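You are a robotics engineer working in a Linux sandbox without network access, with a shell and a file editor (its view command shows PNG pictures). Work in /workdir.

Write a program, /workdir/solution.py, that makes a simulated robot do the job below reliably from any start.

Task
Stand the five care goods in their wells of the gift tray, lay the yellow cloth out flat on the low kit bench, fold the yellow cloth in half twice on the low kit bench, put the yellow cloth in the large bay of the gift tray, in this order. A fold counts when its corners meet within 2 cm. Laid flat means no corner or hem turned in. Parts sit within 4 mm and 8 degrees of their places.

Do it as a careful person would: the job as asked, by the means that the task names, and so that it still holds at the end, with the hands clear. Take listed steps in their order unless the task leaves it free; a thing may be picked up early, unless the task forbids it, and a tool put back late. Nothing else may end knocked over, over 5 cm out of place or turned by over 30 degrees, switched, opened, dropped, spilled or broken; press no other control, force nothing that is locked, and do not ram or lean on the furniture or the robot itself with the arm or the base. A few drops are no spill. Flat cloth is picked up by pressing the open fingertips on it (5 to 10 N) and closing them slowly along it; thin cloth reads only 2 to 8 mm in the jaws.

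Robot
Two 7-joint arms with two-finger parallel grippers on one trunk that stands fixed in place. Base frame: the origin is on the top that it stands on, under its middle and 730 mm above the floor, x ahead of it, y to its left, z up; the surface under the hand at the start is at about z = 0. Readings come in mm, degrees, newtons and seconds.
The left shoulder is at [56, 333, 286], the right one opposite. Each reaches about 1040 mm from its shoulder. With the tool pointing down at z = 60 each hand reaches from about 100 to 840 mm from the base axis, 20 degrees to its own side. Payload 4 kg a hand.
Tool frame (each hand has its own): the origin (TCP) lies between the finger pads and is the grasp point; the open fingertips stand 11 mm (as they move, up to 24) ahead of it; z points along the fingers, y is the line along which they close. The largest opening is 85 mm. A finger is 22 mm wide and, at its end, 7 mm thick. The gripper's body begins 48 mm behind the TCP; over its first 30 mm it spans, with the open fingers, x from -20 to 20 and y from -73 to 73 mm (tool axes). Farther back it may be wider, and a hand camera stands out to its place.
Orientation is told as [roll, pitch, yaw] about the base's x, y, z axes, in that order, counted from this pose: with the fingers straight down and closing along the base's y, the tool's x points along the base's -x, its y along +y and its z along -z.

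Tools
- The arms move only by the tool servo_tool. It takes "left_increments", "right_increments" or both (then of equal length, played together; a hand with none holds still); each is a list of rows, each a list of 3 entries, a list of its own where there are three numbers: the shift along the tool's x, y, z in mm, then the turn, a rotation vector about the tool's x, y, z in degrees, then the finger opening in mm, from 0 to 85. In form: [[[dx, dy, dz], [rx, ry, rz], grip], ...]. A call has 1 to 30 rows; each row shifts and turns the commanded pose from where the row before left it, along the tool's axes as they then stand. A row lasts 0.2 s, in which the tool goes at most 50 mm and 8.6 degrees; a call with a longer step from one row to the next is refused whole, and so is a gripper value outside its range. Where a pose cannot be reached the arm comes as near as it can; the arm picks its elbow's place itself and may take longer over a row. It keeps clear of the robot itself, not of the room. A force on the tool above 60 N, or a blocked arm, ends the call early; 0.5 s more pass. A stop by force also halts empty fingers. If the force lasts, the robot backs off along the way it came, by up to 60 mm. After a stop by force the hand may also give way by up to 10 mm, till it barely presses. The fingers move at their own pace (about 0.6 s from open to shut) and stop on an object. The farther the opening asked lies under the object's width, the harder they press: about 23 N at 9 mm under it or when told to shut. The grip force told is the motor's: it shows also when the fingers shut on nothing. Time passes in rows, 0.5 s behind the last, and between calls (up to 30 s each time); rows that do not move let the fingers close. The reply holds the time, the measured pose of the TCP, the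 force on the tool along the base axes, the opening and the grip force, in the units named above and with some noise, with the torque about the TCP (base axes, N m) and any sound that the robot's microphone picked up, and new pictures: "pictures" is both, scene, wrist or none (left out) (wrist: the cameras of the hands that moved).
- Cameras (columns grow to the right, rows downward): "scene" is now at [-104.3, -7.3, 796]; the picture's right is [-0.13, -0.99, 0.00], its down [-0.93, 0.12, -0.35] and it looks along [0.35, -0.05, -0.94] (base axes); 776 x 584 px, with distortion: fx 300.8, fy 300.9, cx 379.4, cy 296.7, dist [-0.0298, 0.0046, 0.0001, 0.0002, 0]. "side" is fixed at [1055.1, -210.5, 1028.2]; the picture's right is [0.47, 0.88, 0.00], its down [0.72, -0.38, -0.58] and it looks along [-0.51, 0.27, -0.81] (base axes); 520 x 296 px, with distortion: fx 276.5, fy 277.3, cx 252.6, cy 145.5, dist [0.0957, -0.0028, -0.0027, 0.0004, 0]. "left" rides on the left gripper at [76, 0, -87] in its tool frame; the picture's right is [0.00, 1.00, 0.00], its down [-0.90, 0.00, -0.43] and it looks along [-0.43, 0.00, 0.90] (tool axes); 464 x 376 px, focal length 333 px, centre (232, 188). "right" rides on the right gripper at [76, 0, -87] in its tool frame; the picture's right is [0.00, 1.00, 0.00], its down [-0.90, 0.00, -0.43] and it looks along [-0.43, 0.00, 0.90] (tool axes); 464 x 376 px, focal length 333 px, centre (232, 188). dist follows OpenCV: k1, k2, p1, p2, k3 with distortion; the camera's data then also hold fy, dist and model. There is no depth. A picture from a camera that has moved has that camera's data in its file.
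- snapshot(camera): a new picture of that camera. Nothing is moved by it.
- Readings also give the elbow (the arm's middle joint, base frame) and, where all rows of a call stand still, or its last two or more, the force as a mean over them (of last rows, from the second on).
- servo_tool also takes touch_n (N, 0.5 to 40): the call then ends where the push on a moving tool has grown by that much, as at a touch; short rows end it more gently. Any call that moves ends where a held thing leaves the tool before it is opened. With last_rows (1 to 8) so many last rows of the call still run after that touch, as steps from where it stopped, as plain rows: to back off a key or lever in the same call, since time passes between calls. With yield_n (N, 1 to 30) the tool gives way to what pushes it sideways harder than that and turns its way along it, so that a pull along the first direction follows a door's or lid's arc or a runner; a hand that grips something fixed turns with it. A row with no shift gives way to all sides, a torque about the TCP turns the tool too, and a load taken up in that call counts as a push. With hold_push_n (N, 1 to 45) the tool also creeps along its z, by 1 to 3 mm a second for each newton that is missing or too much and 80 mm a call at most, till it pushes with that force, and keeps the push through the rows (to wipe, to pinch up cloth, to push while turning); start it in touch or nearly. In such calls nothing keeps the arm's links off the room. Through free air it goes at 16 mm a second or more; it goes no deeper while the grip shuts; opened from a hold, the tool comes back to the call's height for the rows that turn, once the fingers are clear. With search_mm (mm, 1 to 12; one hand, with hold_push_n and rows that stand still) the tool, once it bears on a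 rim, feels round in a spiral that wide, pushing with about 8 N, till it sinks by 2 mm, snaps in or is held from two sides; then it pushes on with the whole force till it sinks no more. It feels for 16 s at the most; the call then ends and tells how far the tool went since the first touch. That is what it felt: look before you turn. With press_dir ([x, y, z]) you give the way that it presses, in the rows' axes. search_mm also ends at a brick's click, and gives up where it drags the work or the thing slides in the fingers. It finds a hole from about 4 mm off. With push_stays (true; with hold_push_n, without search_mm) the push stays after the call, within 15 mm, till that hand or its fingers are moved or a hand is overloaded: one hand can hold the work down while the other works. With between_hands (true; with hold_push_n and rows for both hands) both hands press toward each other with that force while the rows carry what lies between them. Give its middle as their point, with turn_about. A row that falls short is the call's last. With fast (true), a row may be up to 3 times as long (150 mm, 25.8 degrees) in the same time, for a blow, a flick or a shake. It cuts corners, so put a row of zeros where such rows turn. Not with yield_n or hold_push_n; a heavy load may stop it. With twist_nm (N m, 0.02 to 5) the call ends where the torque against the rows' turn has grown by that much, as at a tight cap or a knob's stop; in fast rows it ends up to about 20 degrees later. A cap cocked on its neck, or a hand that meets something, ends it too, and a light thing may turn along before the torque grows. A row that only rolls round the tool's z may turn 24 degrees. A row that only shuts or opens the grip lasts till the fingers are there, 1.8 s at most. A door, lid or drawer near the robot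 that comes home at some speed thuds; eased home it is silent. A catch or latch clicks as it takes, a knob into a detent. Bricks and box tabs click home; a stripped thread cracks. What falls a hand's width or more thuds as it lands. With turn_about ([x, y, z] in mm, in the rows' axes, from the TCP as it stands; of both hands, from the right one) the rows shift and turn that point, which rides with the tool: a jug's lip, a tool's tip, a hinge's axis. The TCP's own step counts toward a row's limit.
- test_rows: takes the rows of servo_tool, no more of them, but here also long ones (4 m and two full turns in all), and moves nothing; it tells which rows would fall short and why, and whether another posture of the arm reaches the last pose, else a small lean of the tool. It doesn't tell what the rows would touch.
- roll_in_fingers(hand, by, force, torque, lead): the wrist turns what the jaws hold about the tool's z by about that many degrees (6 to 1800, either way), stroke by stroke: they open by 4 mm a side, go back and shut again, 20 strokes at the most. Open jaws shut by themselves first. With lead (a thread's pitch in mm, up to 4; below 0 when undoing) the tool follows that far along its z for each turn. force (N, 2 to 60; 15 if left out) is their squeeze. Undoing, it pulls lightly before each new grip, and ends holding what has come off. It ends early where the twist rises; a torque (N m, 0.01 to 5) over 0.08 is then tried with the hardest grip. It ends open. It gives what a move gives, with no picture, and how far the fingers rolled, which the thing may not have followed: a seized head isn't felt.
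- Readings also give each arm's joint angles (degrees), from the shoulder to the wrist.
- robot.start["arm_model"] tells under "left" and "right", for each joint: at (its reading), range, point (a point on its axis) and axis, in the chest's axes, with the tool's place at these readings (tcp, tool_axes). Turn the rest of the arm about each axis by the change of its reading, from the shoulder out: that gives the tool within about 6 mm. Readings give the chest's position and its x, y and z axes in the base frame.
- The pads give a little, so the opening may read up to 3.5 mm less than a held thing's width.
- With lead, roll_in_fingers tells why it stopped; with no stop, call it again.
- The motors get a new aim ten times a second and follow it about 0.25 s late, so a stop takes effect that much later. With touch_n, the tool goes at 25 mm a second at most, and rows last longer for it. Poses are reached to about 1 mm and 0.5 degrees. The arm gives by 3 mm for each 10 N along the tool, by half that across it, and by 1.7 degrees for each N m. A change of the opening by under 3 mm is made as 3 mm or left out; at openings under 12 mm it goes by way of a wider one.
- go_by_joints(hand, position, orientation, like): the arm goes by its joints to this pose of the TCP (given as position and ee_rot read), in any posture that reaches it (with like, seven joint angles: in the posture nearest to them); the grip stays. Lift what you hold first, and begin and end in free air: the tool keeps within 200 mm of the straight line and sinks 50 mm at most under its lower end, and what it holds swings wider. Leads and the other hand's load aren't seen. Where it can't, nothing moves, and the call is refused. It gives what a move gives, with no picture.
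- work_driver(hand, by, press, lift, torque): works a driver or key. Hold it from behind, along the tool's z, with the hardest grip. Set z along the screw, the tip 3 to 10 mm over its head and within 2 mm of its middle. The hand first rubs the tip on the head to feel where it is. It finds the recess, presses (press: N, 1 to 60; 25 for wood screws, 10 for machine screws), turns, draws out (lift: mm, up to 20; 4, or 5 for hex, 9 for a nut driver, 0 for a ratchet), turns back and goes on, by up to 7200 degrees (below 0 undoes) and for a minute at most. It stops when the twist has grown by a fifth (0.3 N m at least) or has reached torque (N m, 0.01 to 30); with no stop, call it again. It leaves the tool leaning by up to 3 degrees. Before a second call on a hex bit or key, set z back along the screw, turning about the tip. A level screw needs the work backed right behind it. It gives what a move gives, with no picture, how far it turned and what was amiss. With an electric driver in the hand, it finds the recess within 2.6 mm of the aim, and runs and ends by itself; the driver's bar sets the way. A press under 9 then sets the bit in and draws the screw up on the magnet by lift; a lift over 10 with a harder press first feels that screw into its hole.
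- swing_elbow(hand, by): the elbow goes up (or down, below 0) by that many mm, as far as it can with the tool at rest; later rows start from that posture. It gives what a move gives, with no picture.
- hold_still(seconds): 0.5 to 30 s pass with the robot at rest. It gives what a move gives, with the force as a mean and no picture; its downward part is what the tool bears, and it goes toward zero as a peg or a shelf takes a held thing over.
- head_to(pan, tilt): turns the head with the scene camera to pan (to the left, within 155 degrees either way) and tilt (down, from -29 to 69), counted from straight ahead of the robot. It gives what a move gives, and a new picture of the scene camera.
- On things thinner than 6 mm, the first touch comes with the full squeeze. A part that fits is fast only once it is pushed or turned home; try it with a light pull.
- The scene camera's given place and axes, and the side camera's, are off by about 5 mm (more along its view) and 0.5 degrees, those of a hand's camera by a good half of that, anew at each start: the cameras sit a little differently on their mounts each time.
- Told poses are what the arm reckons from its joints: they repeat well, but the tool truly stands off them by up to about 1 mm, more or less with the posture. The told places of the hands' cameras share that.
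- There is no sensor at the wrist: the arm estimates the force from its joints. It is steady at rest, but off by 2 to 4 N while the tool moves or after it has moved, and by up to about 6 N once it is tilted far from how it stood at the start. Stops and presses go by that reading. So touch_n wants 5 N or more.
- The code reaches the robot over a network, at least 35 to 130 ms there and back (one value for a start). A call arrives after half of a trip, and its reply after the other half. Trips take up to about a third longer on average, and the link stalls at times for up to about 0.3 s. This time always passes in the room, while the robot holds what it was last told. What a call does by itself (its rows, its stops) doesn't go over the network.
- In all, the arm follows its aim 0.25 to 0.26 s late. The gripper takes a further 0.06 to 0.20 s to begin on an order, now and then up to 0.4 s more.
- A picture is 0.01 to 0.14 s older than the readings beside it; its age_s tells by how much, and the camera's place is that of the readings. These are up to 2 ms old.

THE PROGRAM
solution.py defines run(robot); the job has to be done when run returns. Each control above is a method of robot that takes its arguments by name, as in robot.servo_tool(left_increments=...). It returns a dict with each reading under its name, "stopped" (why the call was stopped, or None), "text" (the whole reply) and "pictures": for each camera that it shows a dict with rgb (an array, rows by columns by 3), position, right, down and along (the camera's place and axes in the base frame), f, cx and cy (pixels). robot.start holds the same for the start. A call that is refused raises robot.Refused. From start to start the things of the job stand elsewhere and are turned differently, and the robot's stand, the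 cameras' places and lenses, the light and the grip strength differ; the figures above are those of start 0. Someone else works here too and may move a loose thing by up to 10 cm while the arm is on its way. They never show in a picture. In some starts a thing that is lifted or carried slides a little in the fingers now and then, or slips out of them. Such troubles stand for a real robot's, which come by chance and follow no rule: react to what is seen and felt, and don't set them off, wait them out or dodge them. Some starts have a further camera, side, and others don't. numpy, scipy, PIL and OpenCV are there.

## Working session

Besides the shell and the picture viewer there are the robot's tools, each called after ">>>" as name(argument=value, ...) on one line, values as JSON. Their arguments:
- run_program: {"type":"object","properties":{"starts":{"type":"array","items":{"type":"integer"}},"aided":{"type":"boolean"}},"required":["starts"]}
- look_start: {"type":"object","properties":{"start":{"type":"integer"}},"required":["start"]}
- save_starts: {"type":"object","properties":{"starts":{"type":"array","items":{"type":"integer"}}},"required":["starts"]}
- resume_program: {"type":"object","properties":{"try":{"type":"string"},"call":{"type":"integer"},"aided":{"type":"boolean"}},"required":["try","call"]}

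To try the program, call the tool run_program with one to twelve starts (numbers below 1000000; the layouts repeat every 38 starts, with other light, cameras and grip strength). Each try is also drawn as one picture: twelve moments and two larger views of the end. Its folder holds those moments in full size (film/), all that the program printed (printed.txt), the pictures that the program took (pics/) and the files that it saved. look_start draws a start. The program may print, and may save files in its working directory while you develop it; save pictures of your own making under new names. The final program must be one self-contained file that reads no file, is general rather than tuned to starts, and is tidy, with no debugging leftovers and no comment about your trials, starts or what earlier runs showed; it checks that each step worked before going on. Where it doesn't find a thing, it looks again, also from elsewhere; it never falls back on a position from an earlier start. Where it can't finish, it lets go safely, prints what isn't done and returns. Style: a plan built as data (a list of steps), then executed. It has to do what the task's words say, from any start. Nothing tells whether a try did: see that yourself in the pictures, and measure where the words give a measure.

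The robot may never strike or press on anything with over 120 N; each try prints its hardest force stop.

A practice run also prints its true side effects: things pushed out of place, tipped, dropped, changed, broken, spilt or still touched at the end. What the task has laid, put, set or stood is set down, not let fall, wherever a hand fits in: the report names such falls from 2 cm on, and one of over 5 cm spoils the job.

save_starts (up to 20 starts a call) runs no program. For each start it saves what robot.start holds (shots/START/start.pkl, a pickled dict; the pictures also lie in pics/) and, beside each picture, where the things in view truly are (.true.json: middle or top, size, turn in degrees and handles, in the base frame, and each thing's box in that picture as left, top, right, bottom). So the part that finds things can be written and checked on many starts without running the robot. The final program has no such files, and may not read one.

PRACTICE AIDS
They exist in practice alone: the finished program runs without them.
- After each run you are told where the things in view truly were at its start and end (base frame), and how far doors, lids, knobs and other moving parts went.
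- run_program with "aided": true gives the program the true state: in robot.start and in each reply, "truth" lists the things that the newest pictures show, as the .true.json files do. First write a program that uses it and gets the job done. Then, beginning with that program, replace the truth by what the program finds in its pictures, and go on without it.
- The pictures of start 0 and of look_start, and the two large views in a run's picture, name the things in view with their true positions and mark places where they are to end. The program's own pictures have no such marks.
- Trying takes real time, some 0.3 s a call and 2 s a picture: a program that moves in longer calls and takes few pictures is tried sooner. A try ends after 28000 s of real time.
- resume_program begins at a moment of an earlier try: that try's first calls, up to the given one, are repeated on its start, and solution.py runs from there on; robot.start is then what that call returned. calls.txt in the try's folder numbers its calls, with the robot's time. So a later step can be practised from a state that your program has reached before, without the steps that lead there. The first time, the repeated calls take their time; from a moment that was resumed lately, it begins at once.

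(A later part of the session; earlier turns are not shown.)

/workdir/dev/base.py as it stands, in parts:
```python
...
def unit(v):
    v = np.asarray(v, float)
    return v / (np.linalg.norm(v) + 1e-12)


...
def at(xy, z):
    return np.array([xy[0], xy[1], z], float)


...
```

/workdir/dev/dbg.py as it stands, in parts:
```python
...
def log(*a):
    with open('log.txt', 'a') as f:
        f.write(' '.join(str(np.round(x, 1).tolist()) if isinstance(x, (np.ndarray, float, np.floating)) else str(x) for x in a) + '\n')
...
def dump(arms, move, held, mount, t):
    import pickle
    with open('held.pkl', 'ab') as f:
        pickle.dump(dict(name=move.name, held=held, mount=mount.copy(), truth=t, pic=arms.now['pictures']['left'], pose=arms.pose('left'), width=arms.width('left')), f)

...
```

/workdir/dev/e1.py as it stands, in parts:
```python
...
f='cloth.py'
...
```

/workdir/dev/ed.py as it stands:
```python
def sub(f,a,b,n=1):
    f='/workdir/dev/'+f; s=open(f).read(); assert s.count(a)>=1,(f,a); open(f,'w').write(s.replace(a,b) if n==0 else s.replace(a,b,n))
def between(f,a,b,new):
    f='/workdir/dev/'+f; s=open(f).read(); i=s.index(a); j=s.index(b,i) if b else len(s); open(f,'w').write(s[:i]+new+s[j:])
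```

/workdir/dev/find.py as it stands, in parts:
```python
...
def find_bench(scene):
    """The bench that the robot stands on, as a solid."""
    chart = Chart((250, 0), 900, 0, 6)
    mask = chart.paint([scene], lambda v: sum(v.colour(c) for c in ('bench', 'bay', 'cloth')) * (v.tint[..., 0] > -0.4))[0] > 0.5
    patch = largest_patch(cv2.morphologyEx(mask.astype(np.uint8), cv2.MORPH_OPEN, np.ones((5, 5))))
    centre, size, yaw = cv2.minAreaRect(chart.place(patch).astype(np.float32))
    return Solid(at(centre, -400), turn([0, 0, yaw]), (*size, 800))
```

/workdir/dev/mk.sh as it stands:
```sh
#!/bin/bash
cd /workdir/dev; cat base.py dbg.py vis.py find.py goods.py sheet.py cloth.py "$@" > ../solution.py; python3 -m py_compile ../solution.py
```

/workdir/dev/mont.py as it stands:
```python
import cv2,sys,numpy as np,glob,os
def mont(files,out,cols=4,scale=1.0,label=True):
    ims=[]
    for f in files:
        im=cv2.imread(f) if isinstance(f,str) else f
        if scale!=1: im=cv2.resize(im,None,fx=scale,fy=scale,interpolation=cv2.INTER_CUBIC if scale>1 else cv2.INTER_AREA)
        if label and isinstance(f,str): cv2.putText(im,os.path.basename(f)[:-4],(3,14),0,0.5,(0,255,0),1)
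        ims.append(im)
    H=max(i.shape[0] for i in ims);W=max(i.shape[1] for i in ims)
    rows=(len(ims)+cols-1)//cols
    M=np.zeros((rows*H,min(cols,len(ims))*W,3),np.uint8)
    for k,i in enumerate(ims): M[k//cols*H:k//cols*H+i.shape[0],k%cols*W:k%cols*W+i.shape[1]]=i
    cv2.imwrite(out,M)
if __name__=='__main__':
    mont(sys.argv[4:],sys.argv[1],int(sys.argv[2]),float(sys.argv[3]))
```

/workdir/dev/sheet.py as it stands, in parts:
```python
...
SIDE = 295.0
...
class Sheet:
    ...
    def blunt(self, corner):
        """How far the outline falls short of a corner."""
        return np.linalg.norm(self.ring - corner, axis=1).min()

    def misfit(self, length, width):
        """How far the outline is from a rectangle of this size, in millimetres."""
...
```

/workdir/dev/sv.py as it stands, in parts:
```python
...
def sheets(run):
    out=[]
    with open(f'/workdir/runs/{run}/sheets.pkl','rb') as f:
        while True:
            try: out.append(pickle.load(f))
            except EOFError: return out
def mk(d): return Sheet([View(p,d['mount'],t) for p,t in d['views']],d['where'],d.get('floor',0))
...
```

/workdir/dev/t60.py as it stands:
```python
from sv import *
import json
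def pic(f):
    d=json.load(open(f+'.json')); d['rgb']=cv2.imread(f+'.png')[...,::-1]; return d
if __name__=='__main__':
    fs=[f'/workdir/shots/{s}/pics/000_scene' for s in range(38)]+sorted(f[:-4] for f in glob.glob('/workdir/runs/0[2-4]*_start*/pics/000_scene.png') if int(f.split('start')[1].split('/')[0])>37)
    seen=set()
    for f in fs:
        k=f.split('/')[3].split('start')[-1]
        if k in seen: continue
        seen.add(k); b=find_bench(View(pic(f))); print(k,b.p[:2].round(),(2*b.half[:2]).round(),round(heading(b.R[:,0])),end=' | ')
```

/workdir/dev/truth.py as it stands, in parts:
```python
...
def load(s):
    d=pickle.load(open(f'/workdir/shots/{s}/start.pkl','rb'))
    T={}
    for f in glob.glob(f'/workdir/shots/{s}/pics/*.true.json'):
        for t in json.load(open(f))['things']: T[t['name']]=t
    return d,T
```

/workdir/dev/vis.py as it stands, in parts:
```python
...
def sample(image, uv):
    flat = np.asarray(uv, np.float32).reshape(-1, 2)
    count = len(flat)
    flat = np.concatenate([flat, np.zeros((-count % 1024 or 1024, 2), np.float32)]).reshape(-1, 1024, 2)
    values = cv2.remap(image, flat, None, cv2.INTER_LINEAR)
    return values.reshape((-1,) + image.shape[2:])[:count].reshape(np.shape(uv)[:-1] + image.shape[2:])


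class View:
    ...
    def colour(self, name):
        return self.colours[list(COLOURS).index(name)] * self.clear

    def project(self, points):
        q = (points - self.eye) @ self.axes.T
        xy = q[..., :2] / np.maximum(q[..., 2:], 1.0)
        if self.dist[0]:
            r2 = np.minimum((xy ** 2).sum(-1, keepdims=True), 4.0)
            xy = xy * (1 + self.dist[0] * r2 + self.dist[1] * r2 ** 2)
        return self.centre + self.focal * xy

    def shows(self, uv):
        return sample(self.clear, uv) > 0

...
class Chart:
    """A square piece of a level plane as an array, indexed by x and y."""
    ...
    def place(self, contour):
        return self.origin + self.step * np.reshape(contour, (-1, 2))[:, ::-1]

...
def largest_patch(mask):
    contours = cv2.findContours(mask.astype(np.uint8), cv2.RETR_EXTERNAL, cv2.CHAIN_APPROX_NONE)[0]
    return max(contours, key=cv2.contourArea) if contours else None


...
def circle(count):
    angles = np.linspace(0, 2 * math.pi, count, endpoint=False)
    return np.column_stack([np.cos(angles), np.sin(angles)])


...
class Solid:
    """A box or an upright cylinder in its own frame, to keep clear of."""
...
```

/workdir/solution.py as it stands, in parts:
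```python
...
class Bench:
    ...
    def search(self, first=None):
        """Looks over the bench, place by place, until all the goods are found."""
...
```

View /workdir/dev/a.png

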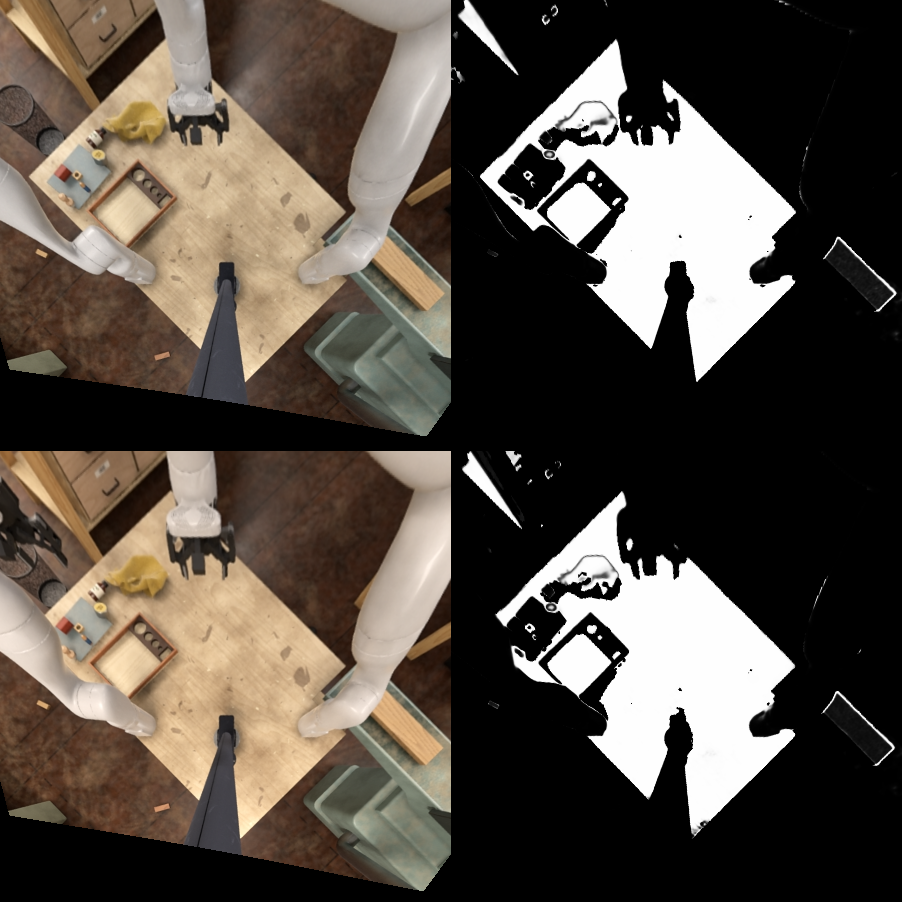

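```bash
cd /workdir/dev; export OMP_NUM_THREADS=1; python3 - <<'EOF'
from ed import *
sub('find.py',"""    patch = largest_patch(cv2.morphologyEx(mask.astype(np.uint8), cv2.MORPH_OPEN, np.ones((5, 5))))
    centre, size, yaw = cv2.minAreaRect(chart.place(patch).astype(np.float32))
    return Solid(at(centre, -400)""","""    mask = cv2.morphologyEx(mask.astype(np.uint8), cv2.MORPH_OPEN, np.ones((5, 5)))
    patch = largest_patch(cv2.morphologyEx(mask, cv2.MORPH_CLOSE, np.ones((9, 9))))
    centre, size, yaw = cv2.minAreaRect(chart.place(patch).astype(np.float32))
    return Solid(at(centre, -400)""")
EOF
./mk.sh main.py; python3 t60.py | tr '|' '\n' | awk '{gsub(/[\[\]]/," "); if ($4<1170||$4>1235||$5<780||$5>820) print}'
cat > t62.py <<'EOF'
import sys,glob,re,ast,numpy as np
def un(v): return v/np.linalg.norm(v)
for run in sys.argv[1:]:
    for d in sorted(glob.glob(f'../runs/{run}_start*'),key=lambda d:int(d.split('start')[1])):
        C=None;retry=0;up='';flat=None;half=None;o=None
        for l in open(d+'/log.txt'):
            m=re.search(r'\[(.*?)\] \((\[\[.*\]\]), [\d.]+\)',l)
            if l.startswith('SHEET') and m: C=np.array(ast.literal_eval(m.group(2)));mid=np.array(ast.literal_eval(m.group(1)))
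            if l.startswith('  up'): up=re.findall(r' w([\d.]+)',l)
            if l.startswith('  plan ['): pl=l.split()[-2:]
            if l.startswith(' misfit'): mf=l.split(']')[0][9:]
            if 'retry' in l: retry+=1
            if l.startswith('STEP lay_flat True'): flat=C; retry=0
            if re.match(r'STEP fold_once \w+ [\d.]+',l): half=C
            m=re.match(r'STEP (fold_again|pack) (True|False) ([\d.]+)',l)
            if m and C is not None:
                D=np.linalg.norm(C[:,None]-C,axis=-1).max()
                if D>60: continue
                a=np.radians(float(pl[0])+float(pl[1])); f=np.array([np.cos(a),np.sin(a)]); s=np.array([-f[1],f[0]]); s*=np.sign(s@(mid-C[:,:2].mean(0)))
                if m.group(1)=='fold_again':
                    # layers: partner in fold 1
                    p={i:int(np.argsort(np.linalg.norm(half[:,:2]-half[i,:2],axis=1)+1e3*(np.arange(4)==i))[0]) for i in range(4)}
                    top=[i for i in range(4) if half[i,2]>half[p[i],2] or (half[i,2]==half[p[i],2] and i>p[i])]
                    b=min(top,key=lambda i:C[i,2]); t=[i for i in top if i!=b][0]; o=[b,p[b],p[t],t]
                if o is None: continue
                E=C[o].astype(float); x=E[:,:2]@f; y=E[:,:2]@s; x-=x[1:3].mean(); y-=y[1:3].mean()
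                print(run,d.split('start')[1].rjust(3),'B' if m.group(1)!='pack' else '     P',int(D+.5),'r'*retry,o,'x',x.round().astype(int),'y',y.round().astype(int),'z',C[o,2]-C[:,2].min(),'flatz',flat[o,2],up,mf)
EOF
python3 t62.py 039 040
```

```text
 60  314. 100.   1226.  823.  45 
 
039   0 B 11  [0, 1, 2, 3] x [ 8  2 -2  2] y [-6  2 -2 -4] z [0 1 2 5] flatz [4 1 1 4] ['3.6', '4.8'] 2.1, 3.0, 1.5
039   0      P 7  [0, 1, 2, 3] x [ 4  2 -2  4] y [-5  2 -2  0] z [0 1 2 4] flatz [4 1 1 4] ['2.8'] 3.3, 2.8, 1.1
039   7 B 10  [3, 2, 0, 1] x [-3  5 -5  1] y [4 0 0 4] z [0 0 1 5] flatz [1 1 1 1] ['2.8', '2.0'] 3.5, 3.2, 2.0
039   7      P 9  [3, 2, 0, 1] x [-2  2 -2  3] y [ 2 -1  1  7] z [0 0 1 5] flatz [1 1 1 1] ['3.6'] 4.3, 3.3, 2.1
039   8 B 17  [0, 1, 2, 3] x [ 6  2 -2  2] y [-2  0  0  6] z [ 0  1  2 15] flatz [ 1  1  1 13] ['3.2', '2.3'] 1.6, 2.9, 2.5
039   8      P 17  [0, 1, 2, 3] x [1 0 0 2] y [ 0  1 -1  7] z [ 0  1  4 15] flatz [ 1  1  1 13] ['3.2'] 3.0, 3.6, 1.8
039  12 B 15  [0, 1, 2, 3] x [ 6  4 -4 -2] y [-9  0  0  0] z [0 1 3 6] flatz [2 2 1 5] ['3.7', '4.4'] 4.1, 6.5, 4.4
039  12      P 16  [0, 1, 2, 3] x [ 4  3 -3 -1] y [-9 -1  1  5] z [0 1 4 7] flatz [2 2 1 5] ['2.8'] 6.0, 8.4, 5.2
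039  14 B 11  [0, 1, 2, 3] x [ 5  3 -3  0] y [-6  0  0  2] z [0 0 2 5] flatz [1 1 1 3] ['4.8', '4.4'] 3.1, 5.2, 3.8
039  14      P 9  [0, 1, 2, 3] x [ 3  4 -4  0] y [-4 -1  1  3] z [0 1 2 5] flatz [1 1 1 3] ['3.6'] 4.2, 2.7, 1.7
039  17 B 11  [3, 2, 0, 1] x [-4  4 -4  4] y [ 4  4 -4  0] z [1 0 1 5] flatz [3 1 3 1] ['3.1', '1.7'] 5.4, 9.0, 5.4
039  17      P 10  [3, 2, 0, 1] x [-4  2 -2  5] y [ 5 -1  1  6] z [0 0 1 4] flatz [3 1 3 1] ['2.4'] 7.1, 11.1, 8.0
039  27 B 11  [0, 1, 2, 3] x [ 8  1 -1  1] y [-4  2 -2  0] z [0 0 0 8] flatz [1 1 1 6] ['2.8', '2.0'] 0.7, 2.6, 1.7
039  27      P 8  [0, 1, 2, 3] x [ 4  1 -1  4] y [ 0  1 -1  2] z [0 1 2 8] flatz [1 1 1 6] ['4.0'] 2.8, 2.6, 1.3
039  36 B 9  [0, 1, 2, 3] x [ 8  1 -1  3] y [-1  1 -1 -3] z [0 0 2 5] flatz [3 3 1 2] ['2.9', '4.8'] 4.2, 3.6, 2.2
039  36      P 5  [0, 1, 2, 3] x [5 0 0 2] y [ 0  2 -2 -1] z [0 0 1 4] flatz [3 3 1 2] ['2.9'] 2.5, 2.8, 1.7
039  37 B 17  [0, 1, 2, 3] x [14  2 -2  8] y [-2  2 -2 -6] z [0 0 1 5] flatz [1 1 1 2] ['2.7', '3.6'] 4.2, 7.4, 4.4
039  37      P 13  [0, 1, 2, 3] x [ 8  2 -2 11] y [-4  2 -2 -2] z [0 1 2 5] flatz [1 1 1 2] ['2.7'] 2.8, 2.8, 2.2
040  77 B 11 rr [2, 3, 0, 1] x [9 0 0 1] y [-6  2 -2 -4] z [0 1 2 2] flatz [1 6 1 1] ['2.9', '2.3'] 1.8, 5.0, 2.7
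040  77      P 13 rr [2, 3, 0, 1] x [ 5  3 -3  0] y [-5 -3  3  4] z [0 4 3 7] flatz [1 6 1 1] ['2.3'] 3.8, 5.5, 3.4
040  78 B 20 r [2, 3, 0, 1] x [18  0  0  8] y [-7  1 -1 -6] z [0 1 3 4] flatz [11 12  1  1] ['2.8', '4.3'] 6.3, 7.0, 3.3
040  78      P 9 r [2, 3, 0, 1] x [7 0 0 8] y [-2  0  0 -2] z [0 1 2 3] flatz [11 12  1  1] ['2.8'] 5.0, 4.7, 2.0
040  81 B 14 r [0, 1, 2, 3] x [ 8  0  0 10] y [ 0  2 -2  0] z [ 0  1  2 10] flatz [3 1 1 8] ['2.8', '4.5'] 9.1, 5.9, 5.0
040  81      P 14 r [0, 1, 2, 3] x [ 7  1 -1  7] y [-5  0  0  5] z [ 0  1  1 11] flatz [3 1 1 8] ['2.5'] 5.8, 4.3, 3.1
040  85 B 19  [2, 3, 0, 1] x [12  4 -4 14] y [ -2   2  -2 -10] z [0 3 4 4] flatz [1 9 1 1] ['2.9', '1.4'] 14.3, 10.2, 7.1
040  85 B 42 r [1, 0, 2, 3] x [ 15  17 -17  10] y [-10 -12  12  10] z [ 1  1  0 14] flatz [ 1  1  1 12] ['2.5', '2.5'] 13.9, 16.7, 14.1
040  86 B 14  [3, 2, 0, 1] x [-4  4 -4  3] y [ 8  6 -6 -4] z [0 0 0 2] flatz [1 1 1 1] ['2.9', '1.6'] 7.0, 11.6, 7.8
040  86      P 9  [3, 2, 0, 1] x [-2  2 -2  3] y [ 5  2 -2  3] z [0 0 0 4] flatz [1 1 1 1] ['2.4'] 5.4, 8.2, 6.1
040  89 B 10  [0, 1, 2, 3] x [ 8  2 -2  2] y [-1  2 -2 -3] z [0 1 2 5] flatz [1 1 1 2] ['3.2', '4.0'] 1.9, 1.6, 1.5
040  89      P 9  [0, 1, 2, 3] x [ 5  3 -3  5] y [-2  0  0  1] z [0 1 2 6] flatz [1 1 1 2] ['4.0'] 4.3, 2.6, 1.3
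040  91 B 22  [1, 0, 2, 3] x [ 0  4 -4  2] y [6 0 0 6] z [ 1  0  2 21] flatz [ 1  1  1 18] ['2.8', '4.0'] 2.1, 4.7, 3.5
040  91      P 21  [1, 0, 2, 3] x [ 0  4 -4  1] y [ 4 -3  3  8] z [ 1  0  3 18] flatz [ 1  1  1 18] ['2.8'] 4.3, 4.4, 3.0
040  94 B 14  [0, 1, 2, 3] x [12  2 -2  3] y [-2  0  0  0] z [0 1 2 7] flatz [1 1 1 5] ['2.4', '3.2'] 1.1, 2.8, 1.8
040  94      P 8  [0, 1, 2, 3] x [ 5  2 -2  4] y [ 1 -1  1  2] z [0 1 2 7] flatz [1 1 1 5] ['3.5'] 3.5, 2.8, 1.1
040  96 B 12  [0, 1, 2, 3] x [ 8  2 -2  0] y [-6  0  0  0] z [0 1 2 8] flatz [1 4 1 6] ['2.9', '2.9'] 1.8, 3.8, 3.3
040  96      P 8  [0, 1, 2, 3] x [ 3  1 -1  2] y [ 3  1 -1  1] z [0 1 2 8] flatz [1 4 1 6] ['2.3'] 1.2, 2.6, 1.9
040 100 B 13 r [3, 0, 1, 2] x [12  2 -2  0] y [-2  0  0 -2] z [0 1 2 5] flatz [16  2  1  1] ['3.1', '4.0'] 2.6, 6.6, 5.3
040 100      P 24 r [3, 0, 1, 2] x [3 0 0 5] y [17  0  0 -7] z [0 0 3 3] flatz [16  2  1  1] ['4.4'] 4.4, 7.7, 5.1
040 107 B 19 r [2, 3, 0, 1] x [17  0  0  3] y [-6  3 -3 -3] z [0 1 1 5] flatz [1 4 1 1] ['2.6', '2.0'] 5.2, 5.0, 3.6
040 107      P 12 r [2, 3, 0, 1] x [7 0 0 1] y [-3  2 -2  5] z [0 2 2 7] flatz [1 4 1 1] ['2.3'] 2.8, 2.8, 2.0
040 111 B 13  [3, 2, 0, 1] x [-2  6 -6  2] y [ 9 -1  1  0] z [0 0 0 3] flatz [13  1  1  1] ['2.9', '2.4'] 5.9, 5.4, 4.0
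040 111      P 7  [3, 2, 0, 1] x [ 2  2 -2  4] y [3 0 0 0] z [1 0 1 3] flatz [13  1  1  1] ['2.4'] 4.9, 3.0, 1.9
```

```bash
cd /workdir/dev; export OMP_NUM_THREADS=1; cat > t63.py <<'EOF'
import sys,glob,re,ast,numpy as np
rows=[]
for run in sys.argv[1:]:
    for d in sorted(glob.glob(f'../runs/{run}_start*'),key=lambda d:int(d.split('start')[1])):
        L=open(d+'/log.txt').read().split('\n'); C=None; n=0; armed=False
        for i,l in enumerate(L):
            m=re.search(r'\[(.*?)\] \((\[\[.*\]\]), [\d.]+\)',l)
            if l.startswith('SHEET') and m: C=np.array(ast.literal_eval(m.group(2)),float)+.5*np.sign(np.array(ast.literal_eval(m.group(2))));mid=np.array(ast.literal_eval(m.group(1)))
            if l.startswith('STEP fold_once True'): armed=True; n=0 if len(l)>22 else n+1
            if armed and l.startswith(' HOLD'): P=np.array(ast.literal_eval(l[8:]))
            if armed and l.startswith('  plan ['): hands=l
            if armed and l.startswith('  graze'): gz=l[8:]
            if armed and (l.startswith('  up') or l.startswith('  MISSED')):
                armed=False; w=re.findall(r' w([\d.]+) g(\d+)',l); line=(P[1]-P[0])/np.linalg.norm(P[1]-P[0]); u=np.array([line[1],-line[0]])
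                x=(C[:,:2]-P[0])@u; y=(C[:,:2]-P[0])@line; pos=np.flatnonzero(x>0); neg=np.flatnonzero(x<0)
                if len(pos)!=2: continue
                tp,bp=pos[np.argsort(-C[pos,2])]; tn,bn=neg[np.argsort(-C[neg,2])]
                rows.append((float(w[0][0]),f"{run} {d.split('start')[1]:>3} try{n} {'MISS' if 'MISS' in l else 'ok  '} w{w[0][0]:>4} g{max(int(w[0][1]),int(w[1][1]))} inset top {-(y[tp]+y[tn])/2:5.1f} bot {-(y[bp]+y[bn])/2:5.1f} | mid top {(x[tp]+x[tn])/2:5.1f} bot {(x[bp]+x[bn])/2:5.1f} | len {x[tp]-x[tn]:.0f} {x[bp]-x[bn]:.0f} {gz}"))
for r in sorted(rows): print(r[1])
EOF
python3 t63.py 039 040
```

```text
039  25 try0 MISS w 1.9 g24 inset top  16.4 bot  14.0 | mid top  -1.3 bot  -2.0 | len 294 291 23.5 [2.2, -1.0, 0.6] 26.3
039  30 try0 MISS w 1.9 g28 inset top  15.9 bot  13.3 | mid top   0.6 bot   0.5 | len 292 290 24.2 [1.6, 0.2, 0.0] 33.3
040  81 try0 MISS w 2.0 g21 inset top  15.2 bot  14.8 | mid top   0.9 bot  -4.3 | len 292 295 24.0 [1.9, 0.5, 0.1] 28.3
040  77 try0 MISS w 2.1 g34 inset top  12.0 bot  13.7 | mid top  -2.8 bot  -3.4 | len 297 295 24.0 [1.8, 1.0, 0.0] 26.5
040  85 try0 MISS w 2.2 g30 inset top  10.1 bot  12.9 | mid top   5.0 bot  -4.6 | len 286 296 24.0 [1.6, -0.8, 0.1] 28.8
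040  77 try1 MISS w 2.3 g33 inset top  18.4 bot  15.0 | mid top   0.4 bot  -4.6 | len 294 296 24.0 [1.9, -0.2, 0.6] 26.5
040 100 try0 MISS w 2.3 g40 inset top  12.5 bot  13.2 | mid top  -2.4 bot  -1.1 | len 292 294 24.2 [2.2, -1.0, 0.3] 28.3
040 107 try0 MISS w 2.3 g39 inset top  14.6 bot  11.5 | mid top  -0.5 bot  -2.8 | len 296 293 24.3 [2.0, -0.7, 0.5] 27.7
040  94 try0 ok   w 2.4 g28 inset top  12.5 bot  13.5 | mid top  -0.2 bot   0.1 | len 292 293 23.6 [2.0, -0.5, 0.5] 27.5
040  85 try1 ok   w 2.5 g30 inset top  11.2 bot  16.3 | mid top   4.9 bot  -4.8 | len 286 298 23.9 [2.2, -0.8, 0.2] 28.1
040 107 try1 ok   w 2.6 g40 inset top  17.6 bot  16.8 | mid top  -0.7 bot  -1.9 | len 295 294 24.1 [2.2, 0.5, -0.7] 28.1
039  37 try0 ok   w 2.7 g38 inset top  16.9 bot  14.7 | mid top  -1.2 bot  -0.8 | len 285 291 23.9 [1.8, -0.5, -0.1] 28.3
039   7 try0 ok   w 2.8 g37 inset top  14.2 bot  13.9 | mid top   0.8 bot  -2.3 | len 294 298 23.6 [1.5, 0.5, 0.3] 32.5
039  27 try0 ok   w 2.8 g33 inset top  13.6 bot  14.3 | mid top  -0.7 bot   0.5 | len 296 295 24.1 [1.6, 0.1, -1.0] 33.2
040  78 try1 ok   w 2.8 g25 inset top  16.3 bot  15.4 | mid top   2.8 bot  -0.4 | len 284 295 23.9 [1.9, 0.2, 0.0] 27.9
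040  81 try1 ok   w 2.8 g21 inset top  18.3 bot  16.0 | mid top   4.9 bot  -3.5 | len 289 298 23.6 [2.1, 0.4, 0.3] 28.3
040  91 try0 ok   w 2.8 g24 inset top   9.5 bot  12.8 | mid top   1.3 bot  -4.0 | len 288 288 23.8 [2.3, 0.3, 0.1] 28.5
039  36 try0 ok   w 2.9 g28 inset top  12.7 bot  13.8 | mid top  -1.5 bot  -1.7 | len 295 293 24.0 [2.0, 0.1, 0.2] 26.9
040  77 try2 ok   w 2.9 g34 inset top  14.6 bot  16.2 | mid top  -1.9 bot  -2.6 | len 295 292 23.7 [2.2, 0.0, 0.4] 26.5
040  85 try0 ok   w 2.9 g30 inset top  15.3 bot   9.2 | mid top   1.0 bot  -5.3 | len 297 296 23.7 [2.2, 0.1, -0.2] 28.1
040  86 try0 ok   w 2.9 g27 inset top  14.9 bot  15.7 | mid top   2.3 bot  -2.6 | len 292 294 23.7 [2.2, -0.4, 0.4] 26.4
040  96 try0 ok   w 2.9 g34 inset top  13.5 bot  12.1 | mid top  -2.3 bot  -1.1 | len 296 292 23.6 [2.2, -1.1, 0.5] 27.6
040 111 try0 ok   w 2.9 g34 inset top  15.3 bot  14.2 | mid top  -1.3 bot  -1.1 | len 299 289 23.7 [1.8, -1.1, 0.0] 28.1
039  17 try0 ok   w 3.1 g24 inset top  14.6 bot  14.1 | mid top   3.6 bot  -0.7 | len 291 292 24.1 [1.9, -0.9, 0.2] 26.9
040 100 try1 ok   w 3.1 g40 inset top  15.7 bot  19.5 | mid top  -2.4 bot   0.7 | len 287 292 24.0 [2.1, -0.6, 0.8] 27.9
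039   8 try0 ok   w 3.2 g24 inset top  10.2 bot  11.5 | mid top   2.3 bot  -1.0 | len 295 291 24.6 [1.2, 0.7, -1.0] 32.4
040  89 try0 ok   w 3.2 g32 inset top  16.5 bot  14.1 | mid top   0.4 bot  -0.3 | len 292 291 24.0 [2.1, -0.5, 0.4] 26.8
039   0 try0 ok   w 3.6 g14 inset top  15.3 bot  10.3 | mid top   1.1 bot  -3.4 | len 293 289 23.6 [2.1, -0.7, -0.3] 27.2
039  12 try0 ok   w 3.7 g29 inset top  14.5 bot  10.9 | mid top   1.8 bot  -0.2 | len 297 291 24.1 [1.9, -0.8, 0.2] 28.3
039  14 try0 ok   w 4.8 g6 inset top  15.3 bot  13.2 | mid top   0.8 bot  -1.3 | len 295 290 23.9 [2.0, 0.0, -0.1] 28.3
039  22 try0 MISS w10.5 g33 inset top  14.1 bot  13.2 | mid top  -0.6 bot  -1.3 | len 296 294 23.4 [1.7, 0.5, -0.3] 26.9
040  78 try0 MISS w10.5 g24 inset top  13.8 bot  11.0 | mid top   2.7 bot   1.4 | len 285 295 23.6 [2.0, -0.8, 0.4] 28.5
```

```bash
cd /workdir/dev; cat t59.py; cat ../runs/040_start77/calls.txt | sed -n 1,3p; ls ../runs/040_start77/pics | sed -n 150,175p | tr '\n' ' '
```

```text
# t59.py RUN starts: pressed / part / shut pictures of the loose (right) hand, first try
import sys,glob,re,cv2,numpy as np
from mont import mont
rows=[]
for s in sys.argv[2:]:
    P=sorted(glob.glob(f'/workdir/runs/{sys.argv[1]}_start{s}/pics/*_right.png'))[1:4]
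    for k,p in enumerate(P):
        im=cv2.imread(p)[170:270,152:312]
        im=cv2.resize(im,None,fx=2,fy=2,interpolation=cv2.INTER_CUBIC); g=im.astype('f4'); im=np.clip(g+1.2*(g-cv2.GaussianBlur(g,(0,0),6)),0,255).astype('u1'); cv2.putText(im,f'{s}.{k}',(2,14),0,.5,(0,0,255),1); rows.append(im)
mont(rows,'a.png',6)
1 4.2 s servo_tool
2 8.1 s servo_tool
3 13.1 s servo_tool
257_left.png 257_right.json 257_right.png 260_left.json 260_left.png 260_right.json 260_right.png 262_left.json 262_left.png 262_right.json 262_right.png 269_left.json 269_left.png 270_left.json 270_left.png 272_left.json 272_left.png 280_left.json 280_left.png 281_left.json 281_left.png 282_left.json 282_left.png 296_left.json 296_left.png 296_right.json 
```

```bash
cd /workdir/dev; export OMP_NUM_THREADS=1; cat > t59.py <<'EOF'
# t59.py RUN start.try ...: pressed / part / shut pictures of the loose (right) hand
import sys,glob,re,cv2,numpy as np
from mont import mont
rows=[]
for a in sys.argv[2:]:
    s,t=(a+'.0').split('.')[:2]; t=int(t)
    P=sorted(glob.glob(f'/workdir/runs/{sys.argv[1]}_start{s}/pics/*_right.png'))[1+3*t:4+3*t]
    for k,p in enumerate(P):
        im=cv2.imread(p)[170:270,152:312]
        im=cv2.resize(im,None,fx=2,fy=2,interpolation=cv2.INTER_CUBIC); g=im.astype('f4'); im=np.clip(g+1.2*(g-cv2.GaussianBlur(g,(0,0),6)),0,255).astype('u1'); cv2.putText(im,f'{a}/{k}',(2,14),0,.5,(0,0,255),1); rows.append(im)
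mont(rows,'a.png',6)
EOF
python3 t59.py 040 81.0 81.1 77.0 77.1 77.2 94.0 100.0 100.1 107.0 107.1 78.0 78.1
```

```text
(no output)
```

View /workdir/dev/a.png

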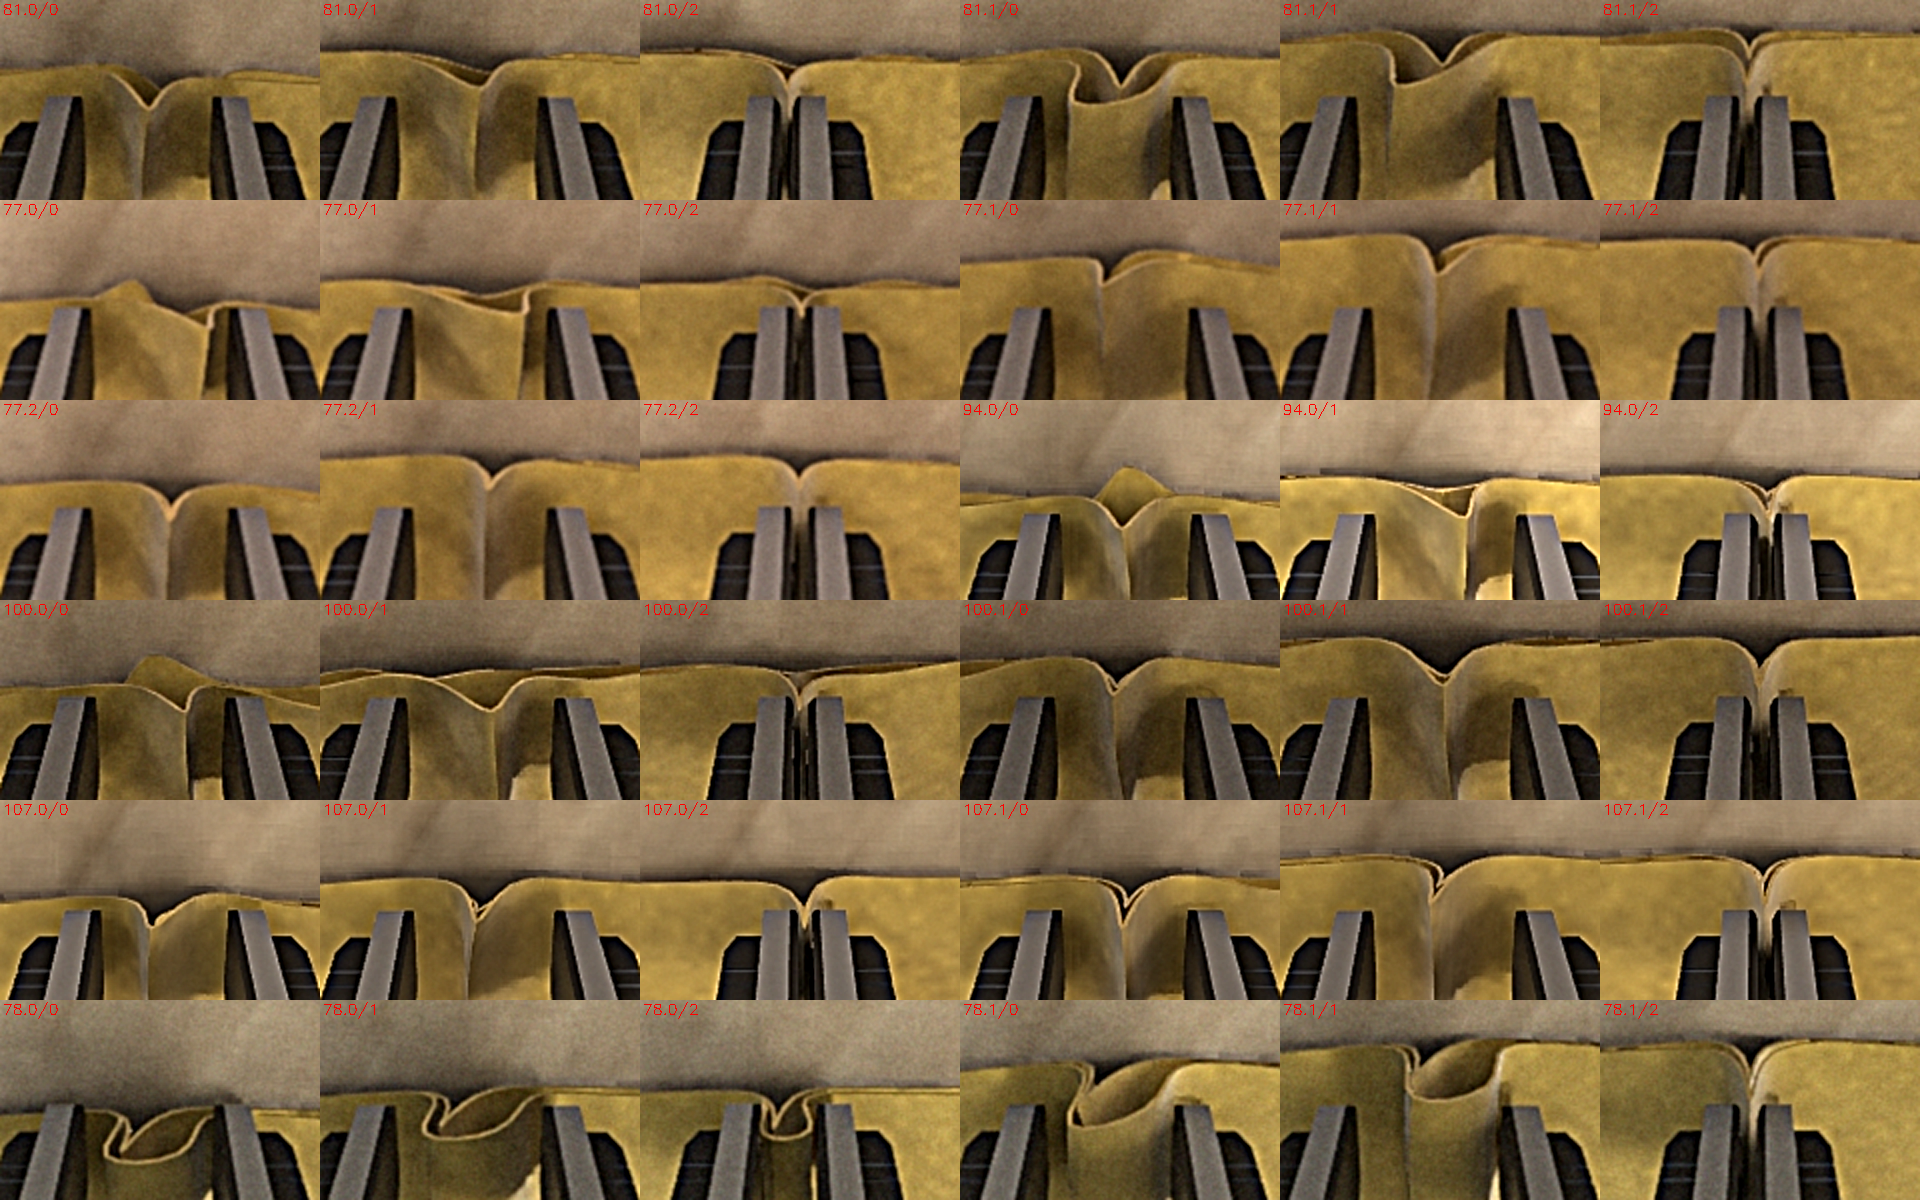

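```bash
cd /workdir/dev; export OMP_NUM_THREADS=1; grep -n "class Chart" -A32 vis.py; cat > t64.py <<'EOF'
from sv import *
def tip_height(sh,corner):
    out=unit(corner-sh.middle); chart=Chart(corner,40,sh.floor+2,0.5); xy=chart.points[...,:2]-corner
    far=xy@out; rays=[]
    for view in sh.views:
        uv=view.project(chart.points)
        if not view.shows(uv)[np.linalg.norm(xy-8*out,axis=-1)<20].all(): continue
        patch=largest_patch(sample(view.colour('cloth'),uv)>0.5)
        if patch is None: continue
        ring=chart.place(patch); s=(ring-corner)@out
        apex=ring[s>s.max()-1.5].mean(0)
        rays.append((apex,(apex-view.eye[:2])/view.eye[2]))
    if len(rays)<2: return np.nan,np.nan,len(rays)
    a,b=(np.array(part) for part in zip(*rays)); a=a-a.mean(0); b=b-b.mean(0)
    return (a*b).sum()/(b*b).sum(), (a@out)@(b@out)/((b@out)@(b@out)), len(rays)
def one(run):
    out=[]
    try: S=sheets(run)
    except Exception: return out
    for i,d in enumerate(S):
        if not d['truth'] or d['truth']['lies_open']<0.95: continue
        sh=mk(d)
        if sh.share<0.93: continue
        C=np.array(d['truth']['own_corners'])
        for c in sh.corners:
            k=np.linalg.norm(C[:,:2]-c,axis=1).argmin()
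            out.append((run,i,k,C[k,2],*tip_height(sh,c),sh.blunt(c),np.linalg.norm(C[k,:2]-c)))
    return out
if __name__=='__main__':
    from multiprocessing import Pool
    runs=[r.split('/')[-1] for n in sys.argv[1:] for r in sorted(glob.glob(f'/workdir/runs/{n}_start*'))]
    R=[x for r in Pool(2).map(one,runs) for x in r]; pickle.dump(R,open('tips.pkl','wb'))
    A=np.array([r[2:] for r in R],float)
    for lo,hi in ((0,2),(3,5),(6,9),(10,14),(15,40)):
        k=(A[:,1]>=lo)&(A[:,1]<=hi); print(lo,hi,k.sum(),'2d',np.nanpercentile(A[k,2],[2,10,50,90,98]).round(1),'1d',np.nanpercentile(A[k,3],[2,10,50,90,98]).round(1),'n',np.bincount(A[k,4].astype(int)))
EOF
time python3 t64.py 037 039 040
```

```text
131:class Chart:
132-    """A square piece of a level plane as an array, indexed by x and y."""
133-
134-    def __init__(self, middle, half, z, step):
135-        ticks = np.arange(-half, half + 0.1, step)
136-        self.step, self.origin = step, np.asarray(middle[:2], float) - half
137-        self.points = np.stack(np.meshgrid(ticks + middle[0], ticks + middle[1], [z], indexing='ij'), -1)[:, :, 0]
138-
139-    def paint(self, views, layer):
140-        """The mean over the views of layer(view), and how many of them show each point."""
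141-        total, shown = 0, 0
142-        for view in views:
143-            uv = view.project(self.points)
144-            seen = view.shows(uv).astype(np.float32)
145-            total, shown = total + seen * sample(layer(view), uv), shown + seen
146-        return total / np.maximum(shown, 1), shown
147-
148-    def place(self, contour):
149-        return self.origin + self.step * np.reshape(contour, (-1, 2))[:, ::-1]
150-
151-    def pixel(self, xy):
152-        return ((np.asarray(xy)[..., :2] - self.origin) / self.step)[..., ::-1]
153-
154-
155-def largest_patch(mask):
156-    contours = cv2.findContours(mask.astype(np.uint8), cv2.RETR_EXTERNAL, cv2.CHAIN_APPROX_NONE)[0]
157-    return max(contours, key=cv2.contourArea) if contours else None
158-
159-
160-def tip_length(width):
161-    return float(np.interp(width, [0, 30, 45, 60, 85], [24, 23.5, 22, 19, 11]))
162-
163-
0 2 238 2d [-5.1 -3.6 -2.3 -0.7 -0.1] 1d [-7.6 -5.8 -3.5 -1.4 -0.2] n [ 53  29  11 145]
3 5 50 2d [-2.3 -1.2  0.1  2.5  3. ] 1d [-4.9 -3.1 -0.6  2.9  3.1] n [18  6  5 21]
6 9 17 2d [-1.5 -0.4  2.8  5.4  6.2] 1d [-3.4 -2.3  2.3  5.   6.1] n [2 4 5 6]
10 14 12 2d [ 3.8  5.2  8.1 10.7 11.3] 1d [ 6.   6.   7.1 10.2 11.2] n [5 1 3 3]
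15 40 15 2d [10.2 11.1 13.8 15.8 16.3] 1d [ 7.5  9.5 13.6 18.2 18.9] n [6 2 4 3]
real	0m36.952s
user	1m1.649s
sys	0m2.779s
```

```bash
cd /workdir/dev; export OMP_NUM_THREADS=1; python3 - <<'EOF'
s=open('t64.py').read()
s=s.replace("        if not view.shows(uv)[np.linalg.norm(xy-8*out,axis=-1)<20].all(): continue\n","")
s=s.replace("        rays.append(","        if view.shows(view.project(np.array([at(apex+3*d,sh.floor+2) for d in circle(8)]))).all() and s.max()>-30: rays.append(")
open('t64.py','w').write(s)
EOF
python3 t64.py 037 039 040; python3 - <<'EOF'
import pickle,numpy as np
R=pickle.load(open('tips.pkl','rb'))
for r in R:
    if r[3]>=12 or r[4]>4: print(r[0][:3]+r[0][9:],r[1],r[2],r[3],np.round(r[4:],1),end=' | ')
EOF
```

```text
0 2 238 2d [-5.7 -3.9 -2.1 -0.6  0.2] 1d [-7.7 -5.7 -3.3 -1.2  0.2] n [  1  38  35 164]
3 5 50 2d [-2.1 -1.2  0.5  2.3  3.5] 1d [-4.5 -2.4 -0.5  2.9  3.3] n [ 4 10  5 31]
6 9 17 2d [-1.   1.1  3.   5.4  6.3] 1d [-3.2 -0.4  3.2  5.5  6.2] n [ 0  0  5 12]
10 14 12 2d [ 0.9  3.1  8.5 10.1 11. ] 1d [ 2.1  5.6  8.6 10.2 11.3] n [0 2 2 8]
15 40 15 2d [ 8.3 10.  13.  15.1 16.1] 1d [ 8.4  9.5 13.  16.8 17.4] n [0 2 6 7]
0371 5 3 8.0 [5.1 5.3 3.  6.3 9.1] | 0371 6 3 8.0 [5.  4.6 3.  5.  6.1] | 03735 2 3 14.0 [11.3 11.6  3.   5.9  7.8] | 03735 3 3 12.0 [9.4 9.2 3.  3.2 5.3] | 0374 3 3 18.0 [13.  13.1  3.   5.   6.2] | 0374 4 3 14.0 [9.  9.  3.  2.5 3.5] | 0375 2 3 17.0 [ 9.8  8.1  2.  15.5 19.1] | 0375 3 3 16.0 [13.5 13.   2.   2.3  5.8] | 0375 4 3 16.0 [10.6 10.1  2.   4.7  7.1] | 0375 5 3 16.0 [10.9 10.2  2.   3.8  5.7] | 03927 3 3 6.0 [4.2 4.1 2.  4.3 2.9] | 0398 3 3 15.0 [ 7.9  9.4  2.  12.8 12.1] | 0398 4 3 13.0 [8.  8.3 2.  7.6 8.3] | 040100 5 3 19.0 [12.4  9.9  2.  20.1 22.8] | 040100 7 3 19.0 [15.1 16.9  3.   8.5 10. ] | 040100 8 3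 19.0 [14.8 16.   3.   5.9  8.3] | 040100 9 3 19.0 [14.3 14.2  3.   7.2  9.9] | 040100 10 3 16.0 [11.8 11.9  3.   2.5  3.2] | 040111 2 3 21.0 [16.4 17.6  3.   8.8  9.5] | 040111 3 3 13.0 [9.9 9.  3.  4.2 5.4] | 04078 3 3 17.0 [13.2 13.6  3.   9.1 10. ] | 04078 4 3 12.0 [7.  6.6 3.  3.9 5.3] | 04081 2 3 8.0 [6.5 6.3 2.  4.7 4.1] | 04081 3 3 8.0 [5.9 5.9 3.  3.9 4.4] | 04085 2 3 12.0 [ 7.1  7.8  3.   9.7 10.9] | 04085 3 3 9.0 [5.1 5.  3.  5.4 6.1] | 04085 21 3 12.0 [3.4 6.1 3.  7.1 8.9] | 04091 3 3 12.0 [ 9.1 10.   2.  15.7 19.5] | 04091 4 3 17.0 [ nan  nan  1.   7.7 11.7] | 04091 5 3 18.0 [nan nan 1.  3.6 9.7] | 
```

```bash
cd /workdir/dev; export OMP_NUM_THREADS=1; cat > t65.py <<'EOF'
from sv import *
def one(run):
    out=[]
    try: S=sheets(run)
    except Exception: return out
    last=None
    for i,d in enumerate(S):
        if not d['truth'] or not 0.2<d['truth']['lies_open']<0.58: continue
        C=np.array(d['truth']['own_corners']); D=np.sort(np.linalg.norm(C[:,None]-C,axis=-1),axis=1)
        kind='B' if D[:,3].max()<90 else 'A' if D[:,1].max()<70 and d['truth']['lies_open']>.42 else None
        if not kind: continue
        sh=mk(d)
        if sh.share<.1: continue
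        e=D[:,3 if kind=='B' else 1].max(); kind='P' if d.get('floor') else kind
        if last==kind and kind!='A': continue
        last=kind
        out.append((kind,round(e),run[:3]+'_'+run[9:],i,np.round(sh.misfit(SIDE if kind=='A' else SIDE/2,SIDE/2)).astype(int).tolist(),round(max(map(sh.flaw,sh.corners)))))
    return out
if __name__=='__main__':
    from multiprocessing import Pool
    runs=[r.split('/')[-1] for n in sys.argv[1:] for r in sorted(glob.glob(f'/workdir/runs/{n}_start*'))]
    R=[x for r in Pool(2).map(one,runs) for x in r]; pickle.dump(R,open('mis.pkl','wb'))
    for kind in 'ABP':
        X=[r for r in R if r[0]==kind]; print(kind,len(X))
        for r in sorted(X,key=lambda r:max(np.array(r[4])/[11,16,13])):
            if r[1]>19 or max(np.array(r[4])/[11,16,13])>.8: print(' ',*r[1:],end=' |')
        print()
EOF
python3 t65.py 028 029 030 031 037 038 039 040
```

```text
A 199
  20 040_85 22 [4, 4, 3] 8 |  25 037_33 5 [5, 7, 4] 9 |  20 038_7 9 [5, 6, 5] 9 |  30 037_1 7 [5, 8, 6] 9 |  22 040_91 6 [3, 8, 6] 8 |  25 037_5 6 [7, 4, 3] 8 |  45 029_26 13 [8, 11, 9] 15 |  34 037_1 11 [8, 10, 6] 8 |  21 040_85 24 [8, 6, 4] 8 |  23 029_26 10 [6, 13, 9] 12 |  6 031_34 4 [3, 13, 9] 12 |  14 040_100 11 [3, 13, 8] 11 |  17 040_100 13 [4, 13, 7] 11 |  34 037_1 12 [9, 11, 6] 9 |  16 040_100 12 [9, 13, 8] 11 |  23 029_26 9 [7, 13, 11] 7 |  10 029_16 23 [10, 8, 5] 11 |  15 029_31 9 [10, 10, 7] 11 |  15 029_31 10 [10, 10, 9] 11 |  20 031_24 10 [10, 8, 5] 7 |  15 031_33 5 [10, 11, 9] 13 |  13 038_12 4 [10, 3, 3] 4 |  37 029_26 11 [7, 13, 12] 18 |  10 029_16 24 [11, 7, 5] 11 |  41 029_26 12 [11, 11, 10] 17 |  33 029_28 9 [11, 7, 6] 15 |  18 040_81 5 [11, 9, 7] 8 |  12 030_33 7 [12, 8, 6] 10 |  16 031_20 8 [12, 6, 6] 10 |  10 031_25 5 [12, 7, 5] 6 |  8 037_16 5 [12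, 5, 3] 6 |  38 029_19 6 [13, 6, 4] 24 |  48 029_19 7 [13, 6, 5] 25 |  11 031_25 7 [13, 8, 5] 9 |  6 038_14 4 [13, 3, 2] 3 |  20 038_7 8 [13, 7, 6] 9 |  13 040_77 8 [13, 8, 6] 8 |  33 037_1 9 [14, 11, 8] 8 |  18 031_20 6 [16, 8, 7] 10 |  6 031_34 5 [16, 5, 2] 7 |  5 040_77 10 [16, 3, 2] 7 |  34 037_1 10 [20, 12, 8] 8 |  43 029_15 14 [24, 9, 6] 18 |  6 031_7 5 [24, 5, 5] 7 |  11 029_15 12 [26, 10, 10] 23 |  23 040_85 23 [26, 8, 7] 9 |  11 029_15 13 [31, 10, 7] 26 |  25 029_28 10 [36, 14, 9] 16 |  7 029_15 6 [38, 4, 4] 5 |  7 029_15 7 [39, 4, 4] 5 |  9 029_15 10 [43, 4, 4] 7 |  9 029_15 11 [43, 4, 5] 7 |  34 037_1 8 [46, 18, 15] 9 |  11 029_28 7 [57, 12, 11] 7 |  11 029_28 8 [57, 12, 10] 8 |  14 029_16 6 [58, 8, 6] 7 |  14 029_16 7 [58, 8, 6] 7 |
B 86
  22 031_4 6 [1, 4, 2] 12 |  25 038_12 6 [3, 5, 3] 12 |  22 040_91 7 [2, 5, 4] 11 |  23 031_4 9 [4, 5, 3] 13 |  38 038_8 7 [4, 4, 3] 15 |  24 038_14 6 [4, 6, 5] 11 |  22 031_24 15 [5, 4, 3] 20 |  27 037_5 7 [5, 5, 4] 13 |  25 030_20 9 [6, 4, 3] 12 |  20 040_78 8 [6, 7, 3] 12 |  23 038_27 7 [5, 10, 8] 15 |  26 037_33 6 [7, 10, 7] 14 |  24 037_4 6 [7, 9, 6] 14 |  23 028_4 8 [8, 12, 9] 16 |  28 028_7 5 [9, 9, 8] 17 |  14 040_81 7 [9, 6, 5] 12 |  57 037_16 7 [7, 11, 11] 29 |  28 031_34 7 [10, 11, 8] 20 |  30 038_0 6 [10, 14, 11] 20 |  20 038_36 7 [10, 14, 9] 19 |  13 030_24 13 [11, 7, 4] 15 |  23 030_2 11 [12, 12, 9] 21 |  20 031_20 10 [13, 9, 8] 18 |  19 040_85 5 [14, 10, 7] 18 |  42 040_85 25 [14, 17, 14] 14 |  26 037_31 8 [16, 13, 11] 17 |  78 038_17 5 [20, 21, 20] 30 |  49 028_5 5 [25, 16, 14] 24 |
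P 58
  25 037_5 8 [3, 3, 2] 11 |  22 037_33 7 [4, 4, 3] 9 |  54 028_7 6 [5, 7, 4] 20 |  23 030_20 7 [5, 5, 2] 11 |  23 031_4 7 [5, 3, 2] 18 |  22 040_91 8 [5, 4, 2] 10 |  24 040_100 15 [5, 8, 4] 13 |  27 028_27 6 [6, 5, 3] 10 |  22 028_4 9 [6, 7, 5] 17 |  22 031_24 13 [6, 5, 3] 14 |  60 038_12 7 [7, 10, 9] 19 |  26 038_22 6 [5, 13, 10] 19 |  14 030_24 11 [9, 7, 5] 45 |  19 038_14 7 [9, 6, 4] 9 |  78 038_30 8 [9, 9, 6] 21 |  54 038_27 8 [12, 11, 9] 16 |  57 038_0 9 [13, 20, 15] 19 |
```

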